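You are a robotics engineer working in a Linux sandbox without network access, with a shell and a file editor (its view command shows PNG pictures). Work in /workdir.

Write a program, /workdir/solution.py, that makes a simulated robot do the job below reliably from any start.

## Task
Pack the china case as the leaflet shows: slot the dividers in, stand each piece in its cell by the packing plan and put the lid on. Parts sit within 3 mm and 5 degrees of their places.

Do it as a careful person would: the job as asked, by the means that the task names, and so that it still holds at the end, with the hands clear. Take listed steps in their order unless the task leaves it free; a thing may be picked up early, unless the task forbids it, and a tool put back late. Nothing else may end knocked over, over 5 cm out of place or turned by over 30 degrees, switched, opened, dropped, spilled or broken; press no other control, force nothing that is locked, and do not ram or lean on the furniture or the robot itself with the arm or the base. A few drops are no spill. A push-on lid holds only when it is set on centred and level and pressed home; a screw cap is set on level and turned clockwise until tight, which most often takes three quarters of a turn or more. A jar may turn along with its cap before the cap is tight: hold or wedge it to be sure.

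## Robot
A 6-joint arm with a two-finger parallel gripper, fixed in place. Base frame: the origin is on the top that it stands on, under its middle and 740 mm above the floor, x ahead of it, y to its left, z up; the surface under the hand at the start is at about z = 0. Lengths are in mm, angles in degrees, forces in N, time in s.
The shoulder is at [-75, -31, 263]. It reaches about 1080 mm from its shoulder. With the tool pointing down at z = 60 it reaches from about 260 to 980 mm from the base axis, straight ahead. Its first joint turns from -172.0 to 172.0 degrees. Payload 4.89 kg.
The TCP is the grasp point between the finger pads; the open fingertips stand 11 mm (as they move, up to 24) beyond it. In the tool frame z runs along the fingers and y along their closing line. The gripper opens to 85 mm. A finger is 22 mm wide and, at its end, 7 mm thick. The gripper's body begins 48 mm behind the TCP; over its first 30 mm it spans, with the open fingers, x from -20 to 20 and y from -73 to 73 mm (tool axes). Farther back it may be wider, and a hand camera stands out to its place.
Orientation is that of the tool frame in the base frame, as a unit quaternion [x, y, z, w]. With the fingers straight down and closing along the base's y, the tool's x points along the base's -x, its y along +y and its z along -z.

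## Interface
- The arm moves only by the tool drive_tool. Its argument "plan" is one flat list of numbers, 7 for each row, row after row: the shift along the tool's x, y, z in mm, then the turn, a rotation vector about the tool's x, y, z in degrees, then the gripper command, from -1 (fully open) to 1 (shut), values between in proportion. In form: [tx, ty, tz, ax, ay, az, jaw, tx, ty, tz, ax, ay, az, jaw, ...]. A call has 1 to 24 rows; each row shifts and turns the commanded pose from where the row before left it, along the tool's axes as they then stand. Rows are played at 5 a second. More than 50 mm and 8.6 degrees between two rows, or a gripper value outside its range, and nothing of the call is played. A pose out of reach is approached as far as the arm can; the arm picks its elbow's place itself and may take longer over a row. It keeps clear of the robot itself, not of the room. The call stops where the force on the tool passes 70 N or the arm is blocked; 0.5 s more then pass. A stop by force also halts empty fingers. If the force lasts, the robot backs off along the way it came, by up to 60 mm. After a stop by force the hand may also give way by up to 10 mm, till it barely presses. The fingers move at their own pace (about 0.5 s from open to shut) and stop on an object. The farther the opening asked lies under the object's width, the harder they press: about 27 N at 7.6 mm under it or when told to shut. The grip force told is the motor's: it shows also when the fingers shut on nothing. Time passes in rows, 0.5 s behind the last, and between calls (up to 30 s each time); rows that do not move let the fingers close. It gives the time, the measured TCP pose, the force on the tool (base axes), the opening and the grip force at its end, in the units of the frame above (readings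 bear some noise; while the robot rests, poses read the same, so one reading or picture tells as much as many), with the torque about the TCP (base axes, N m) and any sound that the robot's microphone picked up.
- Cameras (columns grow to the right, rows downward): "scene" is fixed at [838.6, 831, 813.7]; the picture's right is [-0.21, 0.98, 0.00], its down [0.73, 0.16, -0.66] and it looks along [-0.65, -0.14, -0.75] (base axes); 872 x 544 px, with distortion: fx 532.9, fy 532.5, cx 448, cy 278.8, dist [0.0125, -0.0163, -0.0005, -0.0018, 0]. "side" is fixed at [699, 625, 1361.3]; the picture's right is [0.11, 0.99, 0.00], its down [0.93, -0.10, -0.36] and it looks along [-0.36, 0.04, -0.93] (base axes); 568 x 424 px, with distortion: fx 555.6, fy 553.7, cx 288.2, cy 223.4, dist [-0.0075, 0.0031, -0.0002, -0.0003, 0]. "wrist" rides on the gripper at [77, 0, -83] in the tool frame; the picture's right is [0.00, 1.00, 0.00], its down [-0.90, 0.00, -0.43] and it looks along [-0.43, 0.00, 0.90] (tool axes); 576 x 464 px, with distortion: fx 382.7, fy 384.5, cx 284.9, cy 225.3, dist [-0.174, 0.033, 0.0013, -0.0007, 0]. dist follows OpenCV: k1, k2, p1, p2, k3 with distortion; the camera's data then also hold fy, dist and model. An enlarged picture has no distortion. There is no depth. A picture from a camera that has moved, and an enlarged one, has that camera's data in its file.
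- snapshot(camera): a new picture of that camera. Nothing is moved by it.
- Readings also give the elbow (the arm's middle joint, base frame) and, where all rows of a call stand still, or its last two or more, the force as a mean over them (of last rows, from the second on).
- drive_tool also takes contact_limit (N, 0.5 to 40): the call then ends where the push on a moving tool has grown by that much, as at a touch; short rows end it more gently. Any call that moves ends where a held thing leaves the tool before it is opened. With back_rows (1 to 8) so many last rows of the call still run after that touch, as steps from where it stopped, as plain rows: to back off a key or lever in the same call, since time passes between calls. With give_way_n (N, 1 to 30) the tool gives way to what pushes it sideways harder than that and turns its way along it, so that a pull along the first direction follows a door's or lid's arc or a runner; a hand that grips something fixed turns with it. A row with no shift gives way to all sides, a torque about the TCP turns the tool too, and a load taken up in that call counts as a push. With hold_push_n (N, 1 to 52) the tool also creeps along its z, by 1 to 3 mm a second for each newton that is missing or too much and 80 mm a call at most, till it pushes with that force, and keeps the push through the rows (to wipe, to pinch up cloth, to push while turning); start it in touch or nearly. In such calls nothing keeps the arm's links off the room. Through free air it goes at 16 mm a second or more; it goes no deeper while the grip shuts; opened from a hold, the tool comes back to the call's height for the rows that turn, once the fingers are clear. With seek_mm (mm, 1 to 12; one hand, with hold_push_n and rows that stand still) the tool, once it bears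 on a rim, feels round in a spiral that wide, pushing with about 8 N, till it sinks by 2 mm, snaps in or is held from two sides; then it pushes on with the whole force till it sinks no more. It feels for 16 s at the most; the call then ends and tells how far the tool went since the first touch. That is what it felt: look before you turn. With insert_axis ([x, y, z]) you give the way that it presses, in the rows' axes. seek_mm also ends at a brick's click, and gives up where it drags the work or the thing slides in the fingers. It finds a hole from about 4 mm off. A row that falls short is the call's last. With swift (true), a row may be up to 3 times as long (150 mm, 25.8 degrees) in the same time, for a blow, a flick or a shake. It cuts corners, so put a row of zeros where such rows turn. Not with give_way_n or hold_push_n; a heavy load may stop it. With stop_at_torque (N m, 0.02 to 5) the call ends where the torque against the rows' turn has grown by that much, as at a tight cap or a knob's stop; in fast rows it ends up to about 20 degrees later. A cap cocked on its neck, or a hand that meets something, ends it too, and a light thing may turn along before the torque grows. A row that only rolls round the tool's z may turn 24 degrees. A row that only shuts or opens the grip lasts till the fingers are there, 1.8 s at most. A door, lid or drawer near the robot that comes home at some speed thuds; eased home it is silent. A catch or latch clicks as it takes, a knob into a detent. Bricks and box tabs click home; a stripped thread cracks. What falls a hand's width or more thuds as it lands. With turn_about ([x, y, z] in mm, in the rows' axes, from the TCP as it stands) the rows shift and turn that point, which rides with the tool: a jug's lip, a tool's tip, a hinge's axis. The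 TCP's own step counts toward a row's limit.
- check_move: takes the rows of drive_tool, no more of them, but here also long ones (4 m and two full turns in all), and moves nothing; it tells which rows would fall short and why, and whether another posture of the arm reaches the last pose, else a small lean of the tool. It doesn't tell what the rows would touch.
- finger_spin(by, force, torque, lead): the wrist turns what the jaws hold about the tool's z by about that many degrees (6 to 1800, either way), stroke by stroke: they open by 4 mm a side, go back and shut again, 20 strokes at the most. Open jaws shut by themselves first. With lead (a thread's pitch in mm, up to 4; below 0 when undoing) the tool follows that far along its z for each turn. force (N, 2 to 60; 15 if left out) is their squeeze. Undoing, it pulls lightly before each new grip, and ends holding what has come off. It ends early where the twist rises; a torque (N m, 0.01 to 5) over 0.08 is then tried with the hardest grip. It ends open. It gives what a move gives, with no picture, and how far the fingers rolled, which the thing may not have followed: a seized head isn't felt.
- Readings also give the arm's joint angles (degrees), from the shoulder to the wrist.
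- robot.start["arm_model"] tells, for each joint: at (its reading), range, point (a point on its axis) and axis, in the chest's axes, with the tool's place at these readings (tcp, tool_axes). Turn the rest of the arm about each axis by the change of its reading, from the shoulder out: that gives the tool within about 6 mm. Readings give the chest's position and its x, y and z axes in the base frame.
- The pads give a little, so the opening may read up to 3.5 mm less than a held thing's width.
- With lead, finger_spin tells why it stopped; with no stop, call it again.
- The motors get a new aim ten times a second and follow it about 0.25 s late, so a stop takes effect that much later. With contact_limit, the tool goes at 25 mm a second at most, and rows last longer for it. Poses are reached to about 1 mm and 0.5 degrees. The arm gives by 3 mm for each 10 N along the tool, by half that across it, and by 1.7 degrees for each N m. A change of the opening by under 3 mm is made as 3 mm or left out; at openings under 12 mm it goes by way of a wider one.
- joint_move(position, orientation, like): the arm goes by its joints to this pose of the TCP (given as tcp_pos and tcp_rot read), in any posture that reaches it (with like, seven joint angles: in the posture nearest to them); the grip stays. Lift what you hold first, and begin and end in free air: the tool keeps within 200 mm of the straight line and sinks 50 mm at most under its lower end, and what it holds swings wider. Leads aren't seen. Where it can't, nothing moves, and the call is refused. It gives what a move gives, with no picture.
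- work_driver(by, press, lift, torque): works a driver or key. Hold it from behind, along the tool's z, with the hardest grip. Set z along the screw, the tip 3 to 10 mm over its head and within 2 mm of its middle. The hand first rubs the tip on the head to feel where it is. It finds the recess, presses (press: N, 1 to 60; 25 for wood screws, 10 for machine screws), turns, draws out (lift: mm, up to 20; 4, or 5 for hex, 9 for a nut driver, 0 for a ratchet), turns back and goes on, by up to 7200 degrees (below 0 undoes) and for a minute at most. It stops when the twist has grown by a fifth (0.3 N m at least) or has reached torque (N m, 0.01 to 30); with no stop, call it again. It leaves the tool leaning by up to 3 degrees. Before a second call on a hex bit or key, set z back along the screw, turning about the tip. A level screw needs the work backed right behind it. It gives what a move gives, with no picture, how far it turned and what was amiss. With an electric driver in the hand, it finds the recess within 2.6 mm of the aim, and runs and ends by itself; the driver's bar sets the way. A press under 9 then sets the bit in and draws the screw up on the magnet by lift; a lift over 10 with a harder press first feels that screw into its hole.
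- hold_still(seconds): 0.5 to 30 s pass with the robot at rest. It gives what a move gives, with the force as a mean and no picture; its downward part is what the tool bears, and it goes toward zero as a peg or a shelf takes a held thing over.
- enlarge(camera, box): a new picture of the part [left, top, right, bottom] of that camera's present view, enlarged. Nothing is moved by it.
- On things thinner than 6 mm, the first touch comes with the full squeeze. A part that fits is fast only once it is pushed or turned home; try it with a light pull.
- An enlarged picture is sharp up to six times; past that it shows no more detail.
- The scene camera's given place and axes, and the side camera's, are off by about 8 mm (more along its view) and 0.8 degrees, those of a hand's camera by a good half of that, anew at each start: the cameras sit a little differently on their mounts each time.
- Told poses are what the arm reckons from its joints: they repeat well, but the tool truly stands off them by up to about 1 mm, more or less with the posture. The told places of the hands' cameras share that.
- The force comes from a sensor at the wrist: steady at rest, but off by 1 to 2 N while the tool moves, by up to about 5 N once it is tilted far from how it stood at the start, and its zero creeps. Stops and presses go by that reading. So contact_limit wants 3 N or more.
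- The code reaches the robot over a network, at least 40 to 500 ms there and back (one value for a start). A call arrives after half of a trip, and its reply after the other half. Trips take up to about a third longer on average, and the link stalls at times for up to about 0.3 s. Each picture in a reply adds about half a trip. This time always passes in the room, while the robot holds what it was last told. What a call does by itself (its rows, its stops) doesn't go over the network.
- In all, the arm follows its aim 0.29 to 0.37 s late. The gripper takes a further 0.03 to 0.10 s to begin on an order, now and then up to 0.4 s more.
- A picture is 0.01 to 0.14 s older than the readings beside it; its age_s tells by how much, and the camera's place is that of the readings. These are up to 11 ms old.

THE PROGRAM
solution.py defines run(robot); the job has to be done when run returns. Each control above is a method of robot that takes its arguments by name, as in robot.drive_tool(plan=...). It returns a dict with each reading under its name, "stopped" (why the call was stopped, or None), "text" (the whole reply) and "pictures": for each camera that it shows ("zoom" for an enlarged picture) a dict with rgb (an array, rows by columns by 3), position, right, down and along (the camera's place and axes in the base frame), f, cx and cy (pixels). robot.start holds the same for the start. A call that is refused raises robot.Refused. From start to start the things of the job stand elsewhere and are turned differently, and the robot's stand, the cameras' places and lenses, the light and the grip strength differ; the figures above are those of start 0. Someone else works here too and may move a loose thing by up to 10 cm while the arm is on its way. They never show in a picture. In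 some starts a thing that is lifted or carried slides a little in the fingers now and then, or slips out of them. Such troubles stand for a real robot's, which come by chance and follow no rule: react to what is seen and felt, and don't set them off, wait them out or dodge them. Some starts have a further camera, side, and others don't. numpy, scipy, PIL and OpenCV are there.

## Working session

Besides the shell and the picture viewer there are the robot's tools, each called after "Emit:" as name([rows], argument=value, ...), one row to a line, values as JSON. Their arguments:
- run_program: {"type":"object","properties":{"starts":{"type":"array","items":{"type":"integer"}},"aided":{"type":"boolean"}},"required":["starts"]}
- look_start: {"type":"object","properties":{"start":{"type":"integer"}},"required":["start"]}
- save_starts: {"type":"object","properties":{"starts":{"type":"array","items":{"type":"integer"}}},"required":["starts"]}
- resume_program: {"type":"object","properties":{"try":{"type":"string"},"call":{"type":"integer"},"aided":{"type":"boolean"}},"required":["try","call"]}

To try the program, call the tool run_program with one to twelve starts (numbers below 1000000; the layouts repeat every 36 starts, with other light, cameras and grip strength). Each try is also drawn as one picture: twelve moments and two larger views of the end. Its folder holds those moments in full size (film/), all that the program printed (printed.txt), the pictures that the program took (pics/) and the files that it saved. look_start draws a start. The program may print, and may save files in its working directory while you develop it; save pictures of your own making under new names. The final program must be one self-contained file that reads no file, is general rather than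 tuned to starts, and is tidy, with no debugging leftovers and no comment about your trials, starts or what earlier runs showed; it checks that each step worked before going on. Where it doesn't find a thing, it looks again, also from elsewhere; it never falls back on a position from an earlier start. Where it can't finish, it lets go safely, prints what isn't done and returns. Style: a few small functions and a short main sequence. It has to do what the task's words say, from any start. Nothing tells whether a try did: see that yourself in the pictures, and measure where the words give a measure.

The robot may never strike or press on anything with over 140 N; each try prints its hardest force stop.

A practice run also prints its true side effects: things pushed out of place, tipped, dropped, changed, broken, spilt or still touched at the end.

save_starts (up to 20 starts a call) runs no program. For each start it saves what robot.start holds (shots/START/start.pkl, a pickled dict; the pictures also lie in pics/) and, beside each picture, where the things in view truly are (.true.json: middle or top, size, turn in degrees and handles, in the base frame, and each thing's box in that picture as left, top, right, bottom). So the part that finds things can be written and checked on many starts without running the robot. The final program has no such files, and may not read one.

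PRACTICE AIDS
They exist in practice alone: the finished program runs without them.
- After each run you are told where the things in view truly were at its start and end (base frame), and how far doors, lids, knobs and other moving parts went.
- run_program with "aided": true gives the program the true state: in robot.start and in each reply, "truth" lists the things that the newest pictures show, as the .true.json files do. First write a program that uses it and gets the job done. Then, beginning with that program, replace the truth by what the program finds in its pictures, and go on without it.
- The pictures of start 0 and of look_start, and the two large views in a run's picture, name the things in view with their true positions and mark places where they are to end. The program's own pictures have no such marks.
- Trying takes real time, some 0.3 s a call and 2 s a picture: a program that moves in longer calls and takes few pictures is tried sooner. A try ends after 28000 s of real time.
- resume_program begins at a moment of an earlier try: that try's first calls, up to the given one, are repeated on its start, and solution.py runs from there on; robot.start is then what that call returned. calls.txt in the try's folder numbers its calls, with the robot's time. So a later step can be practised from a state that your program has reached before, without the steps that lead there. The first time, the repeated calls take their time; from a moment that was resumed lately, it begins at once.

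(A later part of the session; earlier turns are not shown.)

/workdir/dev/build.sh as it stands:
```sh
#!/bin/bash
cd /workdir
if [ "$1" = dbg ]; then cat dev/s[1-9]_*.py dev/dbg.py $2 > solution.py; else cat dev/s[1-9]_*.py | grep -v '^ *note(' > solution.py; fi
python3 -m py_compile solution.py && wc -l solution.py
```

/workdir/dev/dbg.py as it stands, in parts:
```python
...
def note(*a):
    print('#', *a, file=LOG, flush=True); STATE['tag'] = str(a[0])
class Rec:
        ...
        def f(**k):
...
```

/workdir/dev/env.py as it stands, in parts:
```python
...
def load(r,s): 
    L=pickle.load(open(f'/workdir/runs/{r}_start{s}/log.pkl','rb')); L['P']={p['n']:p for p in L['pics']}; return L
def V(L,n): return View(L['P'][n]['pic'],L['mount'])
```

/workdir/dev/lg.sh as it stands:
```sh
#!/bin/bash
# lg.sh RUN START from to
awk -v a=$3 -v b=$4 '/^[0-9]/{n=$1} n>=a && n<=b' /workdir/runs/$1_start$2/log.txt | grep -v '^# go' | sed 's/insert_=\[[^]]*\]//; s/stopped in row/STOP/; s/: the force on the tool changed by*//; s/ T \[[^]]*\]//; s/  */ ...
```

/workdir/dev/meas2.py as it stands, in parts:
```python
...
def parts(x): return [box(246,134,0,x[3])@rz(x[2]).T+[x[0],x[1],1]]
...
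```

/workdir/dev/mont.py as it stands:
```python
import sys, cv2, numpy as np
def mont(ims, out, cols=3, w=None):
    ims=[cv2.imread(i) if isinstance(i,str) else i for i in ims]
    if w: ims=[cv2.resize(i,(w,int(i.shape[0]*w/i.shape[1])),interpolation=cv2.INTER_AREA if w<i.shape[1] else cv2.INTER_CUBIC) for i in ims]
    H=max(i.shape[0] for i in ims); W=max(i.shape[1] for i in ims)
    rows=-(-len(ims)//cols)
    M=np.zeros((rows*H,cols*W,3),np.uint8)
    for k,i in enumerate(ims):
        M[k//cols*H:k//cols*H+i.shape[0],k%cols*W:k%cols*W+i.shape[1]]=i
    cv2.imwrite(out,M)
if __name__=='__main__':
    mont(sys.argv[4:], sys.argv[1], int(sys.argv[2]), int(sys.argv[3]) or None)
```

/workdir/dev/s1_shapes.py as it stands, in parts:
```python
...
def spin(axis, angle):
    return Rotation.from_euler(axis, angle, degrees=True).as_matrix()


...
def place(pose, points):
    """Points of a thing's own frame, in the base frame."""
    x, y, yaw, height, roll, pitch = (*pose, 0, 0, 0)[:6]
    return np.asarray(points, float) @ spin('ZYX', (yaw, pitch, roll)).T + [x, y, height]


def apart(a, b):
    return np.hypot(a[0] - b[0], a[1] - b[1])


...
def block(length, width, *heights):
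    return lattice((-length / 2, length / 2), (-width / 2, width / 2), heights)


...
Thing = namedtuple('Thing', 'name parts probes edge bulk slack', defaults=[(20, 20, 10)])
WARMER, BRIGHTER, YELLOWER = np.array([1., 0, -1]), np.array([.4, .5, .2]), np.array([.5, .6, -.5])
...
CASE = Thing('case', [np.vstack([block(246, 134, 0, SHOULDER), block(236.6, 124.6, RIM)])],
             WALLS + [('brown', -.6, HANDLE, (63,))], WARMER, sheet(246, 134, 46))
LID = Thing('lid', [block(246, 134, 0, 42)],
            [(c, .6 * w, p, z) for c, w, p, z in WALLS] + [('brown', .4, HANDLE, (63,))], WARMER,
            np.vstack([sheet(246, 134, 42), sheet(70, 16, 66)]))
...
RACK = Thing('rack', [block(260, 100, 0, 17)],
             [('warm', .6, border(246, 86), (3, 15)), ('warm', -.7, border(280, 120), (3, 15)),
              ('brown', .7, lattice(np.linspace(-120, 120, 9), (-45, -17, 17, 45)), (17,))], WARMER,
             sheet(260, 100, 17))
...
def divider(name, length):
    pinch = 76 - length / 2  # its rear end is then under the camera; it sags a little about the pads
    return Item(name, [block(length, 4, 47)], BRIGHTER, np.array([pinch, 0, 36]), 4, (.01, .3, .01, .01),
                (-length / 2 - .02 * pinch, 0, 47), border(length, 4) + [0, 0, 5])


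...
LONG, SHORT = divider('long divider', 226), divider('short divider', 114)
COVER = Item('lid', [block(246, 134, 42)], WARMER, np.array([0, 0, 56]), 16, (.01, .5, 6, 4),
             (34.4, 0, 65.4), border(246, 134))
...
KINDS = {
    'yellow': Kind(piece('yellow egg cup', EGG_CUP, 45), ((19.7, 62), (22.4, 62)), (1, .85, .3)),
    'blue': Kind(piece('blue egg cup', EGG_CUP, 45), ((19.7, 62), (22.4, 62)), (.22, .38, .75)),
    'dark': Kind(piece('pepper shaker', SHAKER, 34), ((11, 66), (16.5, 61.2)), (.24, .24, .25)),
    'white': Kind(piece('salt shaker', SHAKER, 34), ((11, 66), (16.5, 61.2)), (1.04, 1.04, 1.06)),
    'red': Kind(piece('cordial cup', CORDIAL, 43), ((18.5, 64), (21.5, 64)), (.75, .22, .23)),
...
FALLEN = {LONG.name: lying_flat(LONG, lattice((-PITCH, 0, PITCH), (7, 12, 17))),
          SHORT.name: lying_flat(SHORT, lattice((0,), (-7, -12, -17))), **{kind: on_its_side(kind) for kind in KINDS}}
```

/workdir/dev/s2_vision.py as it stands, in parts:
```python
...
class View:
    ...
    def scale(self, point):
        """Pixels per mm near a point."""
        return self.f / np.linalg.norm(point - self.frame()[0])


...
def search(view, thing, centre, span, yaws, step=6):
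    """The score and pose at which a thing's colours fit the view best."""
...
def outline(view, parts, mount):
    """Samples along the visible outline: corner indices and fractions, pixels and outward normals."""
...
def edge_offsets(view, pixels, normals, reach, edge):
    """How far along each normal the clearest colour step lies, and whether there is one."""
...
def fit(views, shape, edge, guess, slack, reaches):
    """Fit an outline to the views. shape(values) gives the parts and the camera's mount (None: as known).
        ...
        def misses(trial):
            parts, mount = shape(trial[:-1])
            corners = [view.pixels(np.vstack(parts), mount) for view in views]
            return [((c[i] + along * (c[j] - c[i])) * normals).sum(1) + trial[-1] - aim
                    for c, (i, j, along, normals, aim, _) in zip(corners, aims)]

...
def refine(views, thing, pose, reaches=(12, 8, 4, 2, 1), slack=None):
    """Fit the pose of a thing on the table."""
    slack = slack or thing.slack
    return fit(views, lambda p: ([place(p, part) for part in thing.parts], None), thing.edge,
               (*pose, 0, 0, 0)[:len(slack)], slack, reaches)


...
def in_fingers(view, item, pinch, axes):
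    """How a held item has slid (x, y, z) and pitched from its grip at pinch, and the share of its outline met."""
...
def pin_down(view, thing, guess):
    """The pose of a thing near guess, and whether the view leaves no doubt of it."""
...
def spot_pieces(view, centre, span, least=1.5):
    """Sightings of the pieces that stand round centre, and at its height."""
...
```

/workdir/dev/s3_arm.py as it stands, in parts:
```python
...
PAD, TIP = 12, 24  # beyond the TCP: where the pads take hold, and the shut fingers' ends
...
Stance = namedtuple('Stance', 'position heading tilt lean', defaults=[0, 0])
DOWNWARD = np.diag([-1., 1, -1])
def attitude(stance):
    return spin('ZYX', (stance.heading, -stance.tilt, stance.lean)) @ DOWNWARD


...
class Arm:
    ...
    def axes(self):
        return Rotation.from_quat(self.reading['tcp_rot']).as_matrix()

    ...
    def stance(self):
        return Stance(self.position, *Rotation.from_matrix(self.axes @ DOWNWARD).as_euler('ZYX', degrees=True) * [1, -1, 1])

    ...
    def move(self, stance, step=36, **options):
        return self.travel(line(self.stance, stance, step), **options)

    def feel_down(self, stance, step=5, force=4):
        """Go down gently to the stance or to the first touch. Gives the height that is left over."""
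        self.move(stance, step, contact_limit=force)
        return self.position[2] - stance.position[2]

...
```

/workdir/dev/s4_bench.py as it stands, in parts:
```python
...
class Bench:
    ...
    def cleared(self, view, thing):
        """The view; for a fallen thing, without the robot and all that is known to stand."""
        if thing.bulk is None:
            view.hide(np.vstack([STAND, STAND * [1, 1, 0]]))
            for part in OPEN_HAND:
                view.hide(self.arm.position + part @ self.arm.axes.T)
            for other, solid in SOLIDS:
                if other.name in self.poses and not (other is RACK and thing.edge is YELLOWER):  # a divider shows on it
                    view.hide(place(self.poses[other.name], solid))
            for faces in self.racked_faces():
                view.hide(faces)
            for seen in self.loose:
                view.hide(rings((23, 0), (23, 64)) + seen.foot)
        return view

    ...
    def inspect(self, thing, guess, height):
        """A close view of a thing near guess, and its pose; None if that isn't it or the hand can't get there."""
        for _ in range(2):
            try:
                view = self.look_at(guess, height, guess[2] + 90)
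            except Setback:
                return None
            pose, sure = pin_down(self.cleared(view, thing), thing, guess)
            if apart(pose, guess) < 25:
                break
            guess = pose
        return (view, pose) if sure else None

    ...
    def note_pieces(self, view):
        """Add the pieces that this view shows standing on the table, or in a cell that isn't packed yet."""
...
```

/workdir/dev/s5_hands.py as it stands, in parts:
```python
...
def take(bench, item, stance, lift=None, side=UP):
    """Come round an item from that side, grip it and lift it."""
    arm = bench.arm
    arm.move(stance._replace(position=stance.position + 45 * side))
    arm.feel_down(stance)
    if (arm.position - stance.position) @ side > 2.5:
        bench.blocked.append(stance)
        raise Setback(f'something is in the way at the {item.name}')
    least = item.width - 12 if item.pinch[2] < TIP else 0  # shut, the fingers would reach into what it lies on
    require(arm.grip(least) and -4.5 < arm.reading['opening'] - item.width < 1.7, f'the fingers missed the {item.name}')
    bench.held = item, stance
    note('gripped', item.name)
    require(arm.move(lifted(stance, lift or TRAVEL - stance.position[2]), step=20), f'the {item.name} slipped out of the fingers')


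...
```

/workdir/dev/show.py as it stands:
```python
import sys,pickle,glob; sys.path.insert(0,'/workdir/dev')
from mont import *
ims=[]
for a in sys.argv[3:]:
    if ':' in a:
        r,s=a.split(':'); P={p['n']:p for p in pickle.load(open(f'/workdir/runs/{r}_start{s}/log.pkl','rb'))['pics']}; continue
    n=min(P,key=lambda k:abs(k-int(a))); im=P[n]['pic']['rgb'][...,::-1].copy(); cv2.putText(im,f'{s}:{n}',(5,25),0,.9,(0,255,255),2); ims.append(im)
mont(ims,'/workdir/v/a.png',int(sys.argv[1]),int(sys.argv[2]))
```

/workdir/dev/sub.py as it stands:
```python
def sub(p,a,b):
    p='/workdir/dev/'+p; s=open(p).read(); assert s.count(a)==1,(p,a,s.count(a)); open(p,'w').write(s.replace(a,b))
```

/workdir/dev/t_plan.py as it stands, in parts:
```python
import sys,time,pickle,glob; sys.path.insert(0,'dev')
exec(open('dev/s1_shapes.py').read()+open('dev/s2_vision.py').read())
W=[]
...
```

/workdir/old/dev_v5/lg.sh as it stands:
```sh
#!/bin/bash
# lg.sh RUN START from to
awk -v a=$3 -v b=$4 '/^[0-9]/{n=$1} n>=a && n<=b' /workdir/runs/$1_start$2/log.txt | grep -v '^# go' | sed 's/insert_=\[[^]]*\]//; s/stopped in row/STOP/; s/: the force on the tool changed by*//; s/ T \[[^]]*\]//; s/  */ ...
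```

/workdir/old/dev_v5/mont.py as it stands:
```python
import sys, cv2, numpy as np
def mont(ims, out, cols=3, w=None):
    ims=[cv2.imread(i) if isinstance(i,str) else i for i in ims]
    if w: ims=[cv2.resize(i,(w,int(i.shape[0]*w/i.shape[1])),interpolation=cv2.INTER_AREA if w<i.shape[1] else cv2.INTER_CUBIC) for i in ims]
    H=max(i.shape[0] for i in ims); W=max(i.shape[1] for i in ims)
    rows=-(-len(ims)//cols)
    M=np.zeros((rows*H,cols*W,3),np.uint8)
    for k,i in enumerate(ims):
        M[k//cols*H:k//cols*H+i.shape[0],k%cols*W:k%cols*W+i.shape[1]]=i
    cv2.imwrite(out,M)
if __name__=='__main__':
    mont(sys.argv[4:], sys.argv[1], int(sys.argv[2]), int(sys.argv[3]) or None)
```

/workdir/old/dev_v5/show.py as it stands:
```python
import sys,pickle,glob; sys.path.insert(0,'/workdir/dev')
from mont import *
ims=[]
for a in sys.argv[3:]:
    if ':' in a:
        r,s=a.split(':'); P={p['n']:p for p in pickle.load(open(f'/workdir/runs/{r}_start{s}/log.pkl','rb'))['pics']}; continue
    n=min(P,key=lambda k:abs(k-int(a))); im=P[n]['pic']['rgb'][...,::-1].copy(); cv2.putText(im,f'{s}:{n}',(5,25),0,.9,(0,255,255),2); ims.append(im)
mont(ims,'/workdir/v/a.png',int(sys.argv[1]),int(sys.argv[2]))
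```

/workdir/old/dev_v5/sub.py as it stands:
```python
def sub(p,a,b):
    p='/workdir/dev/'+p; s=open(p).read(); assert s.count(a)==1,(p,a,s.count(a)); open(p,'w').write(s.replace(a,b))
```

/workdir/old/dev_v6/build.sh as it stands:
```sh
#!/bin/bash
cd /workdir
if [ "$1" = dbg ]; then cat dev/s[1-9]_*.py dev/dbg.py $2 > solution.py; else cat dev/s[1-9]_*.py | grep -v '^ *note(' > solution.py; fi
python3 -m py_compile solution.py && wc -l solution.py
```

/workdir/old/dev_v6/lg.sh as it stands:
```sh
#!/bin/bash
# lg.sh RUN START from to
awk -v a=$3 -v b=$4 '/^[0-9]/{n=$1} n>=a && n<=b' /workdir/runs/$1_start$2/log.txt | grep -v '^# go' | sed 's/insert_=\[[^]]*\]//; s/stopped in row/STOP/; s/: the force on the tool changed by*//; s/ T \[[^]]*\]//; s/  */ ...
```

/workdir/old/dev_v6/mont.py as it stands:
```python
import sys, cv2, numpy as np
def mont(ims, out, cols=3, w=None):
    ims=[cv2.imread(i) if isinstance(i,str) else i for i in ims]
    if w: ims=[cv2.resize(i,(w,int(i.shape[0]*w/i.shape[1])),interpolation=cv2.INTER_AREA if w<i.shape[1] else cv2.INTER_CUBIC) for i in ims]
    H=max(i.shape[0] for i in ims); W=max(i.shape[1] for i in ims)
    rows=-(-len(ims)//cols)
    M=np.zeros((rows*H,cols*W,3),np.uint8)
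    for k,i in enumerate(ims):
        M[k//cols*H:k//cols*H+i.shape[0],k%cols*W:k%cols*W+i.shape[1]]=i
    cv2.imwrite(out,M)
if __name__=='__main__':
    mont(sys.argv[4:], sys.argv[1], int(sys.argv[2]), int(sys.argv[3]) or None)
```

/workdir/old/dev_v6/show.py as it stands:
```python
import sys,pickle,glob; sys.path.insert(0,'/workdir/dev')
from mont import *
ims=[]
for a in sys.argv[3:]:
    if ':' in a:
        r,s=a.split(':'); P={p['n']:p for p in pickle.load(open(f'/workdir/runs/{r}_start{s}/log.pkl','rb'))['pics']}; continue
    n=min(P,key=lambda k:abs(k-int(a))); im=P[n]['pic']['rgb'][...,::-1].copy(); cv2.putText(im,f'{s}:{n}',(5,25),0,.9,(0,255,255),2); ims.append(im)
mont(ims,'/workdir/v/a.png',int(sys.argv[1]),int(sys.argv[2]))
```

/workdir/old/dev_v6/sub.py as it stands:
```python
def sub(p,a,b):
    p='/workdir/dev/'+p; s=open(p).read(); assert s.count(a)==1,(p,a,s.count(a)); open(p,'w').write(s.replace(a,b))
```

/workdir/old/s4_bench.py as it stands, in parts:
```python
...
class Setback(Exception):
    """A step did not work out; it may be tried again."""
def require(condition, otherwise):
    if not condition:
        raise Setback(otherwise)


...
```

```bash
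cd /workdir; dev/lg.sh 037 4042 290 380 150 | cut -c1-110| grep -E "^#|pic" | grep -v guess | uniq -c | head -50; grep "^# pieces" runs/037_start4042/log.txt; dev/lg.sh 037 4032 510 520 150 | grep -E "^#|pic"
```

```text
      1 292 pic wrist 
      1 295 pic wrist 
      1 298 pic wrist 
      1 301 pic wrist 
      1 303 pic scene 
      1 307 pic wrist 
      1 # pin fallen yellow egg cup [-0.19 1.21 1.11] [1065.7 -333.8 322.7]
      1 308 pic side 
      1 312 pic wrist 
      1 # pin fallen yellow egg cup [0.13 0.51 0.48] [347. 186.8 -59.1]
      1 317 pic wrist 
      1 # pin fallen yellow egg cup [ 0.11 -0.77 -0.77] [333.7 172.1 -65.7]
      1 332 pic wrist 
      1 335 pic wrist 
      1 338 pic wrist 
      1 341 pic wrist 
      1 345 pic wrist 
      1 # pin fallen yellow egg cup [0.54 0.92 0.85] [1069.9 -319.5 -9.8]
      1 349 pic wrist 
      1 # pin fallen yellow egg cup [1.04 1.22 1.1 ] [1069.1 -319.6 17.7]
      1 352 pic wrist 
      1 356 pic wrist 
      1 # pin fallen yellow egg cup [1.07 1.34 1.13] [1065.5 -336.1 316.7]
      1 357 pic scene 
      1 # WARN tight []
      1 # SETBACK the hand cannot get there
      1 364 pic wrist 
      1 369 pic wrist 
      1 # pin case [1.97 1.97 1.97] [ 592.6 -167.9 319.2]
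      1 # sits [ 0.7 -4.7] yellow 0.28 0.22
# pieces dark(427,-192) red(685,-403) red(598,-353) yellow(820,-516) white(851,-317)
512 pic wrist 
# pin lid [1.43 1.43 1.27] [ 87.7 323.7 53.4]
# approach [ 88. 324. 68.] [53. 0. 0.]
# gripped lid
```

```bash
cd /workdir; python3 dev/show.py 3 520 037:4042 295 298 307 356 037:4032 512 529
```

```text
(no output)
```

View /workdir/v/a.png

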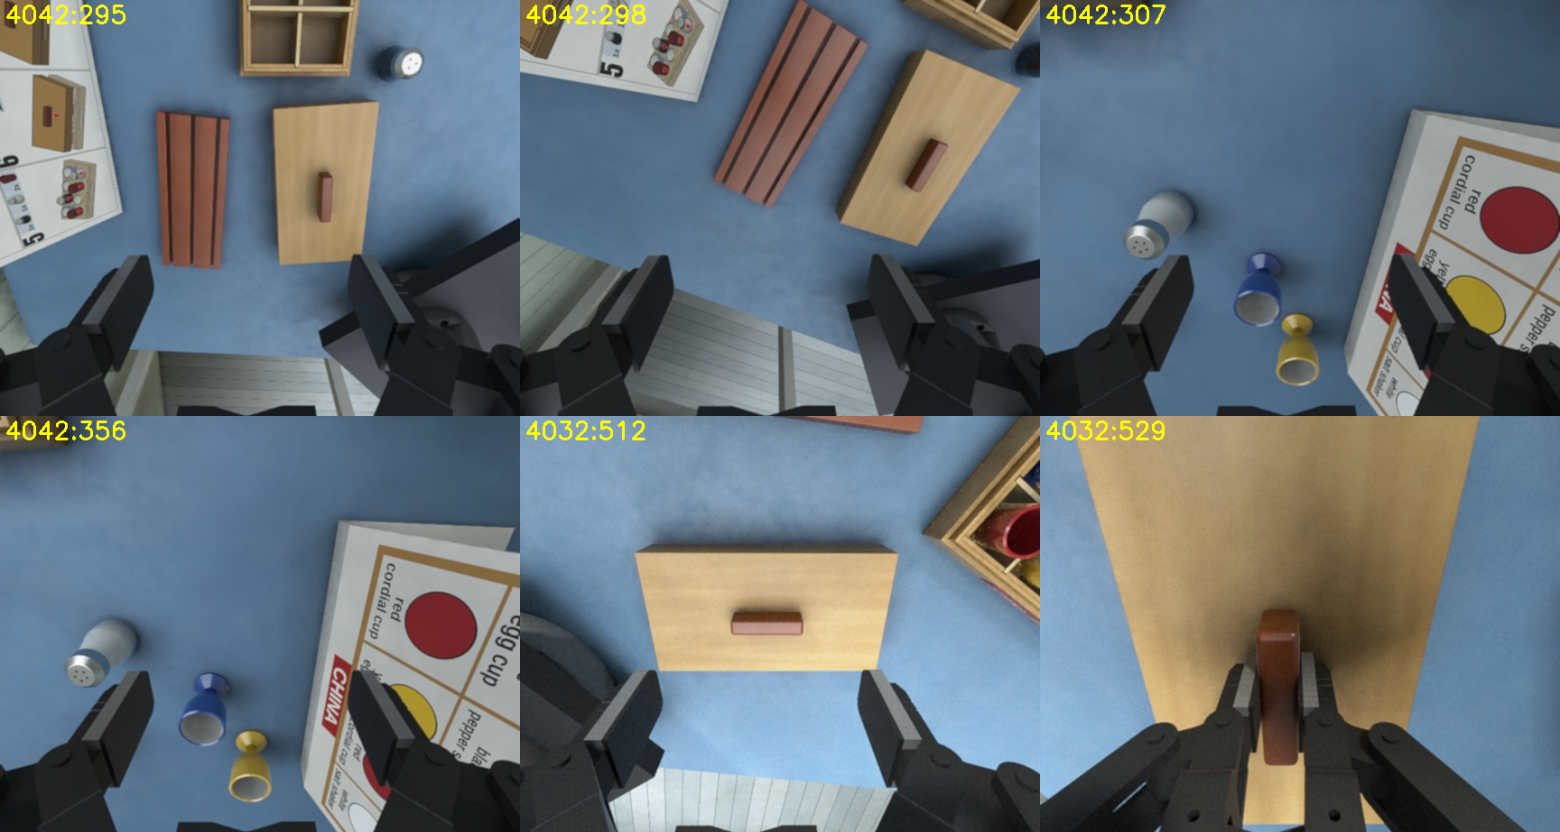

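```bash
cd /workdir; grep -E "^# (calibrate|pin lid|slid lid|pin rack|pin case)" runs/037_start4032/log.txt | cut -c1-150 | awk 'NR<9 || /lid/'; cat dev/env.py dev/show.py; grep -h "^# slid lid" runs/0{29,30,31,37}_start*/log.txt | awk '{print $(NF-1)}' | sort -n | tr '\n' ' '
```

```text
# pin case [2. 2. 2.] [207.9 605.8  20.8]
# calibrate [215.8  607.86  20.68] [ 6.22  0.05 -2.91 -0.2   0.25  0.14] [1.   1.   1.   1.   1.   1.   0.69 0.89 0.99 0.79]
# pin lid [1.81 1.8  1.8 ] [ 95.4 324.5  53.4]
# pin case [2. 2. 2.] [216.  607.5  20.7]
# pin rack [2.09 2.09 2.09] [-86.2 467.6  47.2]
# pin case [2. 2. 2.] [215.5 607.2  20.8]
# pin rack [2.26 2.26 2.26] [-86.9 468.   47. ]
# pin case [1.97 1.97 1.97] [215.5 606.9  20.8]
# pin lid [1.43 1.43 1.27] [ 87.7 323.7  53.4]
# slid lid [-13.2   0.   13.8  -0.1] 0.0 0
# pin lid [1.97 1.97 1.97] [ 88.5 326.3  53.3]
# slid lid [ 0.  -0.  -4.7 -0.1] 0.71 0
import sys,time,pickle,glob; sys.path.insert(0,'/workdir/dev')
from mont import *
def note(*a): pass
exec(''.join(open(f).read() for f in sorted(glob.glob('/workdir/dev/s[1-9]_*.py'))))
np.set_printoptions(precision=2,suppress=True,linewidth=170)
def load(r,s): 
    L=pickle.load(open(f'/workdir/runs/{r}_start{s}/log.pkl','rb')); L['P']={p['n']:p for p in L['pics']}; return L
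def V(L,n): return View(L['P'][n]['pic'],L['mount'])
import sys,pickle,glob; sys.path.insert(0,'/workdir/dev')
from mont import *
ims=[]
for a in sys.argv[3:]:
    if ':' in a:
        r,s=a.split(':'); P={p['n']:p for p in pickle.load(open(f'/workdir/runs/{r}_start{s}/log.pkl','rb'))['pics']}; continue
    n=min(P,key=lambda k:abs(k-int(a))); im=P[n]['pic']['rgb'][...,::-1].copy(); cv2.putText(im,f'{s}:{n}',(5,25),0,.9,(0,255,255),2); ims.append(im)
mont(ims,'/workdir/v/a.png',int(sys.argv[1]),int(sys.argv[2]))
0.0 0.52 0.55 0.56 0.58 0.61 0.62 0.62 0.66 0.67 0.67 0.68 0.68 0.69 0.69 0.7 0.7 0.7 0.71 0.71 0.71 0.72 0.73 0.74 0.74 0.75 0.76 0.76 0.76 0.77 0.77 0.77 0.77 0.77 0.77 0.77 0.77 0.77 0.77 0.77 0.78 0.78 0.79 0.79 0.79 0.79 0.83 0.83 
```

```bash
cd /workdir; cat > /tmp/t.py <<'EOF'
exec(open('/workdir/dev/env.py').read())
L=load('037',4032); print(L['mount'])
ims=[]
def draw(v,parts,im,col):
    *_,px,_n=outline(v,parts,None)
    for p in px: cv2.circle(im,tuple(np.rint(p).astype(int)),1,col,-1)
v=V(L,512); im=L['P'][512]['pic']['rgb'][...,::-1].copy(); print([t for t in L['P'][512]['truth'] if 'lid' in t['name']][0]['centre'], L['P'][512]['pos'], v.told_place, v.f, v.middle, im.shape, {k:x for k,x in L['P'][512]['pic'].items() if k!='rgb'})
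draw(v,[place((87.7,323.7,53.4),LID.parts[0])],im,(0,0,255)); draw(v,[place((93,326,53.4),LID.parts[0])],im,(0,255,0)); ims.append(im)
p=L['P'][529]; v=V(L,529); im=p['pic']['rgb'][...,::-1].copy()
pinch=p['pos']+PAD*p['axes'][:,2]; axes=p['axes']@DOWNWARD.T
draw(v,[pinch+(COVER.parts[0]-COVER.pinch+[4.6,0,0])@axes.T],im,(0,255,0)); ims.append(im)
print(in_fingers(v,COVER,pinch,axes))
mont(ims,'/workdir/v/a.png',2,750)
EOF
python3 /tmp/t.py
```

```text
[ 6.22  0.05 -2.91 -0.2   0.25  0.14]
[93.0, 326.0, 33.0] [ 55.3 354.3 219.9] [ -7.  399.4 303. ] 312.9 [283.  224.2] (461, 576, 3) {'position': array([ -7. , 399.4, 303. ]), 'right': array([ 0.59,  0.81, -0.  ]), 'down': array([ 0.73, -0.53,  0.43]), 'along': array([ 0.35, -0.26, -0.9 ]), 'f': 312.9, 'cx': 283.0, 'cy': 224.2, 'age_s': 0.038}
(array([-13.19,   0.  ,  13.84,  -0.11]), np.float64(0.00423728813559322))
```

View /workdir/v/a.png

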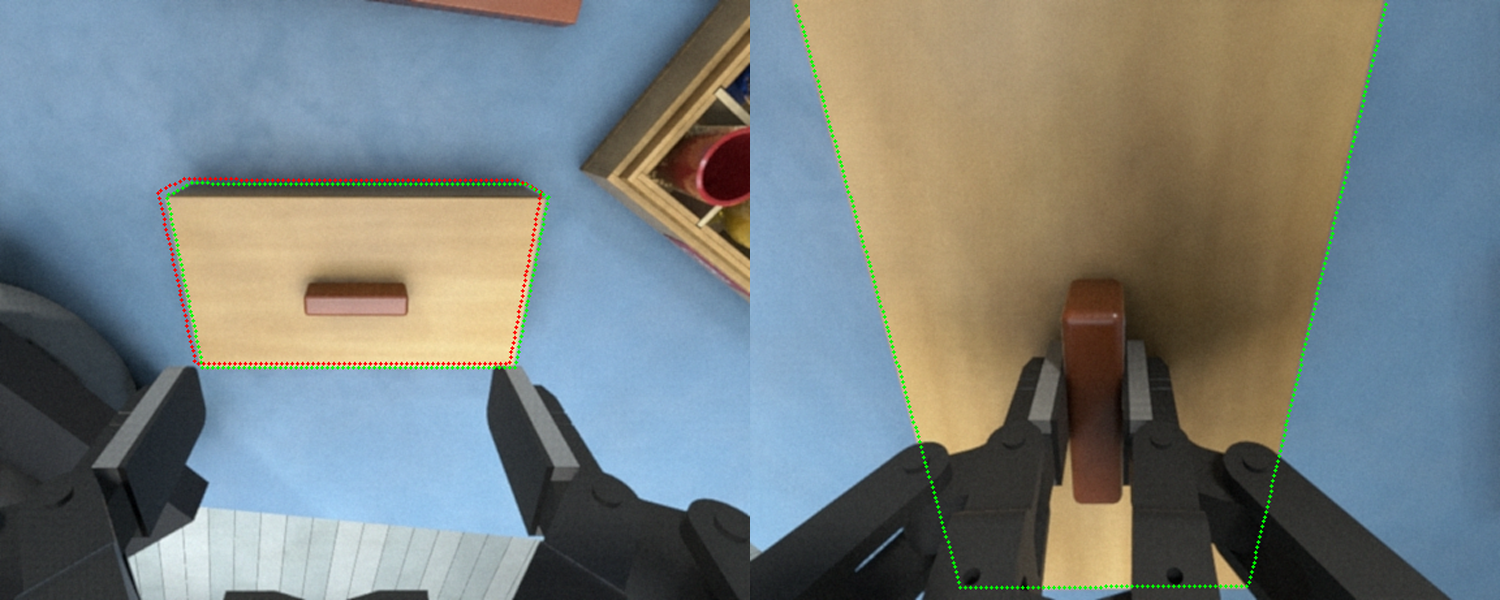

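```bash
cd /workdir; cat > /tmp/t.py <<'EOF'
exec(open('/workdir/dev/env.py').read())
L=load('037',4032)
v=V(L,512)
for start in ((93,326,53.4),(95.4,324.5,53.4),(90,324,53)):
    for R in ((12,),(12,8),(12,8,4),(12,8,4,2,1),(4,2,1)):
        p,d,m=refine([v],LID,start,R); print(start,R,p,d,m)
print(v.rgb[215,125:150]@WARMER)
print(search(v,LID,np.array([95.4,324.5,53.4]),12,53.4+np.arange(-4,5,4)))
EOF
python3 /tmp/t.py
```

```text
(93, 326, 53.4) (12,) [ 92.8  324.4   53.46] [0.1  0.11 0.07] [0.96]
(93, 326, 53.4) (12, 8) [ 92.75 324.42  53.47] [0.1  0.11 0.07] [0.98]
(93, 326, 53.4) (12, 8, 4) [ 92.77 324.44  53.44] [0.11 0.12 0.07] [0.98]
(93, 326, 53.4) (12, 8, 4, 2, 1) [ 92.74 324.45  53.43] [0.13 0.14 0.09] [0.98]
(93, 326, 53.4) (4, 2, 1) [ 92.74 324.45  53.43] [0.13 0.14 0.09] [0.98]
(95.4, 324.5, 53.4) (12,) [ 96.07 320.9   53.29] [0.24 0.3  0.1 ] [0.13]
(95.4, 324.5, 53.4) (12, 8) [ 94.84 319.18  53.39] [0.16 0.17 0.08] [0.75]
(95.4, 324.5, 53.4) (12, 8, 4) [ 94.48 318.64  53.39] [0.16 0.17 0.08] [0.77]
(95.4, 324.5, 53.4) (12, 8, 4, 2, 1) [ 92.81 324.42  53.41] [0.16 0.16 0.14] [0.83]
(95.4, 324.5, 53.4) (4, 2, 1) [ 92.75 324.44  53.42] [0.13 0.14 0.09] [0.98]
(90, 324, 53) (12,) [ 92.79 324.39  53.44] [0.1  0.11 0.07] [0.97]
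(90, 324, 53) (12, 8) [ 92.75 324.44  53.46] [0.1  0.11 0.07] [0.98]
(90, 324, 53) (12, 8, 4) [ 92.75 324.42  53.44] [0.11 0.11 0.07] [0.98]
(90, 324, 53) (12, 8, 4, 2, 1) [ 92.75 324.45  53.42] [0.13 0.14 0.09] [0.98]
(90, 324, 53) (4, 2, 1) [ 92.75 324.44  53.42] [0.13 0.14 0.09] [0.98]
[-63.04 -62.91 -62.53 -61.71 -61.62 -62.08 -61.25 -60.15 -58.77 -58.37 -59.07 -57.98 -51.96 -37.24  -9.68  25.77  55.22  69.79  74.08  75.59  76.93  77.29  76.28  75.49
  76.01]
(0.8757342100143433, array([ 95.4, 324.5,  53.4]))
```

```bash
cd /workdir; cat > dev/t_fit.py <<'EOF'
# compare optimisers on logged pictures
import os; os.environ['OMP_NUM_THREADS']='1'; os.environ['OPENBLAS_NUM_THREADS']='1'
exec(open('/workdir/dev/env.py').read())
import re, scipy.optimize as so
from multiprocessing import Pool
cv2.setNumThreads(1)
def irls(z): return np.array([np.log1p(z), 1/(1+z), 0*z])
MODE=[0]
def least_squares(f,x,loss,**k): return so.least_squares(f,x,loss=irls if MODE[0] else 'cauchy',**k)
NAMES={'case':('china case',CASE),'lid':('china case lid',LID),'rack':('divider rack',RACK)}
def job(d):
    r,s=re.match(r'.*/(\d+)_start(\d+)',d).groups(); L=load(r,s); out=[]; n=None; rng=np.random.default_rng(int(s)); T=open(d+'/log.txt').read().split('\n'); cal=False; cnt=0
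    for l in T:
        if re.match(r'\d+ pic',l): n=int(l.split()[0])
        if l.startswith('# calibrate'): cal=True
        m=re.match(r'# pin (case|lid|rack) ',l)
        if m and cal:
            name,thing=NAMES[m[1]]; t=[t for t in L['P'][n]['truth'] if t['name']==name]
            cnt+=m[1]=='case'
            if not t or (m[1]=='case' and cnt%4): continue
            v=V(L,n); truth=np.array([*t[0]['centre'][:2],t[0]['yaw']]); g=truth+rng.normal(0,[3,3,1.5])
            res=[]
            for MODE[0] in (0,1):
                t0=time.process_time(); p,dd,met=refine([v],thing,g); res+=[apart(p,truth),met[0],time.process_time()-t0]
            out.append((m[1],s,n,*res))
        m=re.match(r'# slid (.*?) \[.*\] \S+ (\S+)',l)
        if m:
            p=L['P'][n]; tilt=float(m[2]); item={i.name:i for i in (LONG,SHORT,COVER,*(k.item for k in KINDS.values()))}[m[1]]
            T_=[t for t in p['truth'] if 'rack' not in t['name'] and t['name']!='china case']
            if not T_: continue
            t=min(T_,key=lambda t:np.linalg.norm(t['centre']-p['pos']))
            v=V(L,n); level=p['axes']@attitude(Stance(None,0,tilt)).T; pinch=p['pos']+PAD*p['axes'][:,2]
            mid={'lid':33,'long divider':26,'short divider':26}.get(item.name,t['size'][2]/2 if 'size' in t else 31)
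            true=(t['centre']-pinch)@level+item.pinch-[0,0,mid]; res=[]
            for MODE[0] in (0,1):
                t0=time.process_time(); sl,met=in_fingers(v,item,pinch,level)
                c=(np.array([0,0,mid])-item.pinch)@spin('y',sl[3]).T+sl[:3]+item.pinch-[0,0,mid]
                res+=[abs(c[0]-true[0]),met,time.process_time()-t0]
            out.append(('in '+item.name.split()[-1],s,n,*res))
    return out
if __name__=='__main__':
    D=sorted(d for r in sys.argv[1:] for d in glob.glob(f'/workdir/runs/{r}_start*'))
    R=sum(Pool(os.cpu_count()).map(job,D,1),[]); pickle.dump(R,open('/tmp/fit.pkl','wb'))
    for k in dict.fromkeys(r[0] for r in R):
        A=np.array([r[3:] for r in R if r[0]==k]); print(k,len(A))
        for o in (0,3): print('   err p50/90/99/max',np.percentile(A[:,o],[50,90,99,100]),'met min/1/10/50',np.percentile(A[:,o+1],[0,1,10,50]),'t %.2f'%A[:,o+2].mean())
EOF
nproc; time python3 dev/t_fit.py 029 030 031 037
```

```text
2
lid 119
   err p50/90/99/max [ 0.86  2.72  4.43 10.85] met min/1/10/50 [0.3  0.32 0.78 0.99] t 0.02
   err p50/90/99/max [ 0.86  2.63  9.56 11.02] met min/1/10/50 [0.27 0.34 0.77 0.99] t 0.03
rack 215
   err p50/90/99/max [1.1  2.19 3.69 5.18] met min/1/10/50 [0.74 0.75 0.87 0.96] t 0.02
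   err p50/90/99/max [1.1  2.19 3.69 5.18] met min/1/10/50 [0.73 0.75 0.87 0.96] t 0.03
in divider 196
   err p50/90/99/max [0.46 1.31 3.   5.22] met min/1/10/50 [0.27 0.34 0.59 0.77] t 0.08
   err p50/90/99/max [0.45 1.31 3.   5.25] met min/1/10/50 [0.27 0.34 0.59 0.77] t 0.11
case 241
   err p50/90/99/max [0.7  1.31 2.22 2.69] met min/1/10/50 [0.74 0.75 0.83 0.95] t 0.02
   err p50/90/99/max [0.7  1.31 2.21 2.69] met min/1/10/50 [0.75 0.75 0.83 0.95] t 0.03
in cup 282
   err p50/90/99/max [0.56 1.16 1.73 1.99] met min/1/10/50 [0.72 0.75 0.8  0.86] t 0.13
   err p50/90/99/max [0.56 1.16 1.73 1.99] met min/1/10/50 [0.73 0.75 0.8  0.86] t 0.20
in shaker 94
   err p50/90/99/max [0.49 0.92 1.25 1.4 ] met min/1/10/50 [0.74 0.78 0.83 0.89] t 0.16
   err p50/90/99/max [0.46 0.92 1.27 1.4 ] met min/1/10/50 [0.74 0.78 0.83 0.89] t 0.23
in lid 48
   err p50/90/99/max [ 0.49  1.2  10.02 17.7 ] met min/1/10/50 [0.   0.25 0.6  0.74] t 0.07
   err p50/90/99/max [0.49 1.19 1.33 1.35] met min/1/10/50 [0.03 0.26 0.6  0.74] t 0.09
real	1m58.550s
user	3m45.363s
sys	0m3.680s
```

```bash
cd /workdir; cat > /tmp/t.py <<'EOF'
exec(open('/workdir/dev/env.py').read())
import scipy.optimize as so
def least_squares(f,x,**k):
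    r=so.least_squares(f,x,**k); print('  ls',x,'->',r.x,r.nfev,'cost0',(np.log1p((f(x)/k['f_scale'])**2)).sum().round(),(np.log1p((f(r.x)/k['f_scale'])**2)).sum().round()); return r
L=load('037',4032)
v=V(L,512); pose=np.array((95.4,324.5,53.4))
i,j,al,px,nm=outline(v,[place(pose,LID.parts[0])],None)
off,seen=edge_offsets(v,px,nm,12*v.scale(np.array([95,324,20])),LID.edge)
print(off[::4].round(),seen.mean())
refine([v],LID,pose)
R=pickle.load(open('/tmp/fit.pkl','rb'))
for r in R:
    if 'lid' in r[0] and (min(r[4],r[7])<.5): print(r[:3],np.round(r[3:],2))
EOF
python3 /tmp/t.py
```

```text
[-2. -2. -2. -2. -1. -1. -1. -1. -1. -3. -2. -2. -2. -2. -2. -2. -2. -2. -2. -2. -2. -2. -2. -2.  2.  2.  2.  2.  2.  2.  2.  2.  2. -7. -7. -7.  2. -6. -7. -7. -7. -7.
 -7.  2. -7. -7. -7. -7. -7.  1.] 1.0
  ls [ 95.4 324.5  53.4   0. ] -> [ 96.07 320.9   53.29  -2.85] 15 cost0 151.0 95.0
  ls [ 96.07 320.9   53.29  -2.85] -> [ 94.84 319.18  53.39  -3.58] 15 cost0 137.0 122.0
  ls [ 94.84 319.18  53.39  -3.58] -> [ 94.48 318.64  53.39  -3.82] 6 cost0 187.0 176.0
  ls [ 94.48 318.64  53.39  -3.82] -> [ 93.52 324.    52.19  -1.87] 15 cost0 33.0 25.0
  ls [ 93.52 324.    52.19  -1.87] -> [ 92.81 324.42  53.41   0.19] 15 cost0 476.0 57.0
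('lid', '2021', 58) [1.84 0.48 0.03 1.84 0.46 0.03]
('lid', '2027', 68) [10.85  0.3   0.03  7.86  0.65  0.03]
('lid', '3024', 63) [4.5  0.41 0.03 1.18 0.39 0.03]
('lid', '3024', 531) [3.45 0.33 0.02 9.94 0.48 0.02]
('lid', '4032', 512) [ 4.09  0.32  0.03 11.02  0.33  0.03]
('in lid', '4032', 529) [17.7   0.    0.1   1.29  0.03  0.11]
('lid', '4032', 577) [3.63 0.4  0.02 5.19 0.26 0.03]
```

```bash
cd /workdir; cat > /tmp/t.py <<'EOF'
exec(open('/workdir/dev/env.py').read())
import scipy.optimize as so
def least_squares(f,x,**k):
    r=so.least_squares(f,x,**k); print('  ls',x,'->',r.x,r.nfev,len(r.fun),'cost0',(np.log1p((f(x)/k['f_scale'])**2)).sum().round(),(np.log1p((f(r.x)/k['f_scale'])**2)).sum().round()); return r
L=load('037',4032)
p=L['P'][529]; v=V(L,529)
pinch=p['pos']+PAD*p['axes'][:,2]; axes=p['axes']@DOWNWARD.T
i,j,al,px,nm=outline(v,[pinch+(COVER.parts[0]-COVER.pinch)@axes.T],None)
off,seen=edge_offsets(v,px,nm,4*v.scale(pinch),LID.edge); print(off[::4].round(),seen[::4]*1)
print(in_fingers(v,COVER,pinch,axes))
EOF
python3 /tmp/t.py
```

```text
[ -2.  -2.  -2.  -2.  -2.  -2.  -2.  -1.  -2.  -1.  -1.  -1.  -1.  -1.  -1.  -1.  -1.  -1.  -1.  -1.  -1.  -1.  -1.  -6.   7. -10.  10.  -0.  -7.   6.   6.  -4. -10.
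  -1.   5.   6.   6.   6.   6.   8.  -1.  -2.  -6.  -4.   2.  -3.  -5.  -0.  -0.  -5.   2.   2.   2.   2.   2.   2.   2.   2.   2.   2.   2.   2.   2.   2.   2.   2.
   2.   2.   2.   2.   2.   2.] [1 1 1 1 1 1 1 1 1 1 1 1 1 1 1 1 1 1 1 1 1 1 1 0 0 0 0 0 0 1 1 0 0 0 1 1 1 1 1 0 0 0 0 0 0 0 0 0 0 0 1 1 1 1 1 1 1 1 1 1 1 1 1 1 1 1 1 1 1 1 1 1]
  ls [0. 0. 0. 0. 0.] -> [ 0.   -0.61  0.99 -0.82 -0.05] 8 210 cost0 131.0 22.0
  ls [ 0.   -0.61  0.99 -0.82 -0.05] -> [ 0.   -0.61  1.   -0.81 -0.05] 5 208 cost0 46.0 46.0
  ls [ 0.   -0.61  1.   -0.81 -0.05] -> [ 0.   -0.43  4.18 -0.88 -5.39] 10 208 cost0 101.0 17.0
  ls [ 0.   -0.43  4.18 -0.88 -5.39] -> [-0.    0.01  8.91 -0.22 -5.33] 15 6 cost0 19.0 13.0
  ls [-0.    0.01  8.91 -0.22 -5.33] -> [-0.    0.01 12.22 -0.17 -5.29] 15 7 cost0 24.0 18.0
  ls [-0.01  0.    0.    0.    0.  ] -> [-0.01 -0.61  0.99 -0.82 -0.05] 8 210 cost0 131.0 22.0
  ls [-0.01 -0.61  0.99 -0.82 -0.05] -> [-0.01 -0.61  1.   -0.81 -0.05] 8 208 cost0 47.0 47.0
  ls [-0.01 -0.61  1.   -0.81 -0.05] -> [-0.01 -0.43  4.19 -0.88 -5.41] 10 207 cost0 98.0 14.0
  ls [-0.01 -0.43  4.19 -0.88 -5.41] -> [-0.01  0.01  8.77 -0.22 -5.39] 15 6 cost0 19.0 13.0
  ls [-0.01  0.01  8.77 -0.22 -5.39] -> [-0.01  0.01 11.75 -0.18 -5.06] 15 7 cost0 24.0 18.0
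  ls [0.01 0.   0.   0.   0.  ] -> [ 0.01 -0.61  0.99 -0.82 -0.05] 8 210 cost0 130.0 22.0
  ls [ 0.01 -0.61  0.99 -0.82 -0.05] -> [ 0.01 -0.61  1.   -0.81 -0.05] 4 208 cost0 46.0 46.0
  ls [ 0.01 -0.61  1.   -0.81 -0.05] -> [ 0.01 -0.43  4.16 -0.88 -5.36] 11 208 cost0 100.0 17.0
  ls [ 0.01 -0.43  4.16 -0.88 -5.36] -> [ 0.01 -0.05  8.37 -0.3  -5.36] 15 6 cost0 19.0 13.0
  ls [ 0.01 -0.05  8.37 -0.3  -5.36] -> [ 0.01  0.   13.84 -0.11 -5.32] 15 6 cost0 20.0 15.0
  ls [ 0.  0. -6.  0.  0.] -> [-0.   -0.56  0.18 -0.15  0.  ] 13 98 cost0 219.0 5.0
  ls [-0.   -0.56  0.18 -0.15  0.  ] -> [ 0.   -0.61  0.98 -0.79 -0.05] 7 208 cost0 67.0 45.0
  ls [ 0.   -0.61  0.98 -0.79 -0.05] -> [ 0.   -0.43  4.15 -0.87 -5.35] 10 208 cost0 101.0 19.0
  ls [ 0.   -0.43  4.15 -0.87 -5.35] -> [-0.    0.01  8.69 -0.14 -5.29] 15 6 cost0 20.0 14.0
  ls [-0.    0.01  8.69 -0.14 -5.29] -> [-0.    0.   12.19 -0.14 -5.13] 15 7 cost0 26.0 19.0
(array([-13.19,   0.  ,  13.84,  -0.11]), np.float64(0.00423728813559322))
```

```bash
cd /workdir; python3 - <<'EOF'
exec(open('/workdir/dev/sub.py').read())
sub('s2_vision.py','''            return [((c[i] + along * (c[j] - c[i])) * normals).sum(1) + trial[-1] - aim
''','''            return [((c[i] + along * (c[j] - c[i])) * normals).sum(1) + .6 * np.tanh(trial[-1] / .6) - aim
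''')
EOF
cat >> dev/t_fit.py <<'EOF'
    for r in R:
        if 'lid' in r[0] and (min(r[4],r[7])<.6): print(r[:3],np.round(r[3:],2))
EOF
time python3 dev/t_fit.py 029 030 031 037
```

```text
lid 119
   err p50/90/99/max [ 0.87  2.63  9.64 10.01] met min/1/10/50 [0.49 0.64 0.74 0.99] t 0.02
   err p50/90/99/max [0.87 2.42 7.32 9.66] met min/1/10/50 [0.49 0.65 0.79 0.99] t 0.03
rack 215
   err p50/90/99/max [1.09 2.1  3.18 4.92] met min/1/10/50 [0.64 0.74 0.89 0.96] t 0.02
   err p50/90/99/max [1.09 2.1  3.19 3.55] met min/1/10/50 [0.46 0.67 0.89 0.96] t 0.03
in divider 196
   err p50/90/99/max [0.46 1.31 3.   5.22] met min/1/10/50 [0.38 0.46 0.61 0.78] t 0.08
   err p50/90/99/max [0.46 1.31 3.   5.22] met min/1/10/50 [0.38 0.45 0.61 0.78] t 0.11
case 241
   err p50/90/99/max [0.7  1.31 2.22 2.68] met min/1/10/50 [0.74 0.75 0.83 0.95] t 0.02
   err p50/90/99/max [0.7  1.31 2.21 2.68] met min/1/10/50 [0.74 0.75 0.83 0.95] t 0.03
in cup 282
   err p50/90/99/max [0.56 1.16 1.73 1.98] met min/1/10/50 [0.73 0.75 0.8  0.86] t 0.13
   err p50/90/99/max [0.57 1.17 1.73 1.98] met min/1/10/50 [0.73 0.75 0.8  0.86] t 0.19
in shaker 94
   err p50/90/99/max [0.48 0.92 1.25 1.39] met min/1/10/50 [0.73 0.79 0.83 0.89] t 0.15
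   err p50/90/99/max [0.48 0.9  1.25 1.4 ] met min/1/10/50 [0.74 0.79 0.83 0.89] t 0.22
in lid 48
   err p50/90/99/max [0.49 1.19 1.59 1.8 ] met min/1/10/50 [0.52 0.53 0.62 0.74] t 0.07
   err p50/90/99/max [0.49 1.2  1.71 2.02] met min/1/10/50 [0.52 0.54 0.62 0.74] t 0.08
('in lid', '2024', 489) [0.74 0.55 0.07 0.74 0.55 0.09]
('in lid', '2037', 506) [1.19 0.52 0.1  1.19 0.52 0.14]
('in lid', '3046', 530) [0.9  0.58 0.07 0.9  0.58 0.11]
('lid', '4034', 55) [2.4  0.49 0.03 2.4  0.49 0.03]
('in lid', '4040', 494) [0.02 0.56 0.08 0.02 0.56 0.09]
real	1m50.942s
user	3m35.673s
sys	0m2.400s
```

```bash
cd /workdir; python3 - <<'EOF'
exec(open('/workdir/dev/sub.py').read())
sub('s1_shapes.py',"LID = Thing('lid', [block(246, 134, 0, 42)],","LID = Thing('lid', [block(246, 134, 42), block(246, 134, 0, 42)],")
EOF
cat > dev/t_lid.py <<'EOF'
import os; os.environ['OMP_NUM_THREADS']='1'; os.environ['OPENBLAS_NUM_THREADS']='1'
exec(open('/workdir/dev/env.py').read())
import re
from multiprocessing import Pool
cv2.setNumThreads(1)
OLD=LID._replace(parts=LID.parts[1:])
def job(d):
    r,s=re.match(r'.*/(\d+)_start(\d+)',d).groups(); L=load(r,s); out=[]; n=None; rng=np.random.default_rng(int(s)); cal=False
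    for l in open(d+'/log.txt'):
        if re.match(r'\d+ pic',l): n=int(l.split()[0])
        if l.startswith('# calibrate'): cal=True
        if l.startswith('# pin lid') and cal:
            t=[t for t in L['P'][n]['truth'] if t['name']=='china case lid']
            if not t: continue
            v=V(L,n); truth=np.array([*t[0]['centre'][:2],t[0]['yaw']])
            for _ in range(6):
                g=truth+rng.normal(0,[3,3,1.5]); res=[]
                for th in (OLD,LID):
                    p,dd,met=refine([v],th,g); res+=[apart(p,truth),met[0]]
                out.append((int(s),n,*res))
    return out
if __name__=='__main__':
    D=sorted(d for r in sys.argv[1:] for d in glob.glob(f'/workdir/runs/{r}_start*'))
    A=np.array(sum(Pool(2).map(job,D,1),[]))
    for o in (2,4): print('   err p50/90/99/max',np.percentile(A[:,o],[50,90,99,100]),'met min/1/10/50',np.percentile(A[:,o+1],[0,1,10,50]))
    print(A[np.argsort(-A[:,4])[:60:6]])
EOF
time python3 dev/t_lid.py 025 026 029 030 031 037
```

```text
   err p50/90/99/max [ 0.94  2.12  6.51 10.01] met min/1/10/50 [0.   0.   0.79 0.99]
   err p50/90/99/max [0.78 1.68 3.17 6.54] met min/1/10/50 [0.   0.   0.73 0.92]
[[  42.     64.      6.54    0.      6.54    0.  ]
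 [3026.    368.      3.      0.92    3.17    0.92]
 [3026.   1054.      2.96    0.93    3.15    0.92]
 [  42.     64.      3.06    0.      3.06    0.  ]
 [3026.    781.      2.83    0.93    3.03    0.93]
 [3026.    503.      2.8     0.92    3.01    0.92]
 [3026.     55.      3.6     0.91    2.96    0.73]
 [3026.    915.      2.7     0.92    2.91    0.92]
 [3026.    642.      2.62    0.92    2.83    0.92]
 [3026.    233.      2.52    0.92    2.77    0.92]]
real	0m28.080s
user	0m48.544s
sys	0m2.986s
```

```bash
cd /workdir; python3 - <<'EOF'
exec(open('/workdir/dev/sub.py').read())
sub('s1_shapes.py',"    pinch = 76 - length / 2  # its rear end is then under the camera; it sags a little about the pads","    pinch = 83 - length / 2  # its rear end is then just behind the camera; it sags a little about the pads")
sub('s1_shapes.py',"WARMER, np.array([0, 0, 56]), 16,","WARMER, np.array([0, 0, 58]), 16,")
EOF
cat > /tmp/t.py <<'EOF'
import os; os.environ['OMP_NUM_THREADS']='1'; os.environ['OPENBLAS_NUM_THREADS']='1'
exec(open('/workdir/dev/env.py').read())
import re
from multiprocessing import Pool
cv2.setNumThreads(1)
def job(d):
    r,s=re.match(r'.*/(\d+)_start(\d+)',d).groups(); out=[]
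    try: T=open(d+'/log.txt').read().split('\n')
    except Exception: return out
    if not any(re.match(r'# pin fallen .*(cup|shaker)',l) for l in T): return out
    L=load(r,s)
    for l in T:
        if re.match(r'\d+ pic',l): n=int(l.split()[0])
        if re.match(r'# pin fallen .*(cup|shaker)',l):
            P=L['P'][n]; ly=[t for t in P['truth'] or [] if ('cup' in t['name'] or 'shaker' in t['name'])]
            v=V(L,n); S=spot_pieces(v,P['pos']*[1,1,0],300,1.0)
            for t in ly:
                if t['tilt']>45 and apart(t['centre'],P['pos'])<200:
                    near=[x for x in S if apart(x.foot,t['centre'])<60 and all(apart(x.foot,u['centre'])>10 for u in ly if u['tilt']<10)]
                    out.append((r,s,n,max([x.score for x in near],default=0)))
    return out
D=sorted(d for d in glob.glob('/workdir/runs/0[23]*_start*'))
A=sum(Pool(2).map(job,D,1),[]); print(len(A), sorted(A,key=lambda a:-a[3])[:6])
EOF
time python3 /tmp/t.py
```

```text
174 [('031', '3049', 513, np.float64(1.1106104976252507)), ('031', '3049', 586, np.float64(1.0895475270796795)), ('020', '22', 354, np.float64(1.0379313185950305)), ('027', '1', 729, np.float64(1.0113663171467029)), ('027', '1', 327, np.float64(1.00919510177944)), ('028', '24', 200, np.float64(1.0058950455683582))]
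real	0m32.053s
user	0m59.293s
sys	0m1.028s
```

```bash
cd /workdir; python3 - <<'EOF'
exec(open('/workdir/dev/sub.py').read())
sub('s5_hands.py','''    arm.feel_down(stance)
    if (arm.position - stance.position) @ side > 2.5:
        bench.blocked.append(stance)
        raise Setback(f'something is in the way at the {item.name}')
''','''    unloaded = np.array(arm.reading['ft_force'])
    arm.feel_down(stance)
    if (arm.position - stance.position) @ side > 2.5:
        bench.blocked.append(stance)
        raise Setback(f'something is in the way at the {item.name}')
    if arm.reading['stopped'] or (arm.reading['ft_force'] - unloaded) @ side > 3.5:  # the fingers reach out as they shut
        note('WARN touching', item.name)
        arm.move(stance._replace(position=arm.position + 2 * side))
''')
sub('s4_bench.py','''            pose, sure = pin_down(self.cleared(view, thing), thing, guess)
''','''            if thing.bulk is None:
                self.note_pieces(view)
                require(all(FALLEN[seen.kind][0] is not thing for seen in self.loose), 'a piece was overlooked')
            pose, sure = pin_down(self.cleared(view, thing), thing, guess)
''')
EOF
dev/build.sh dbg
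```

```text
1453 solution.py
```

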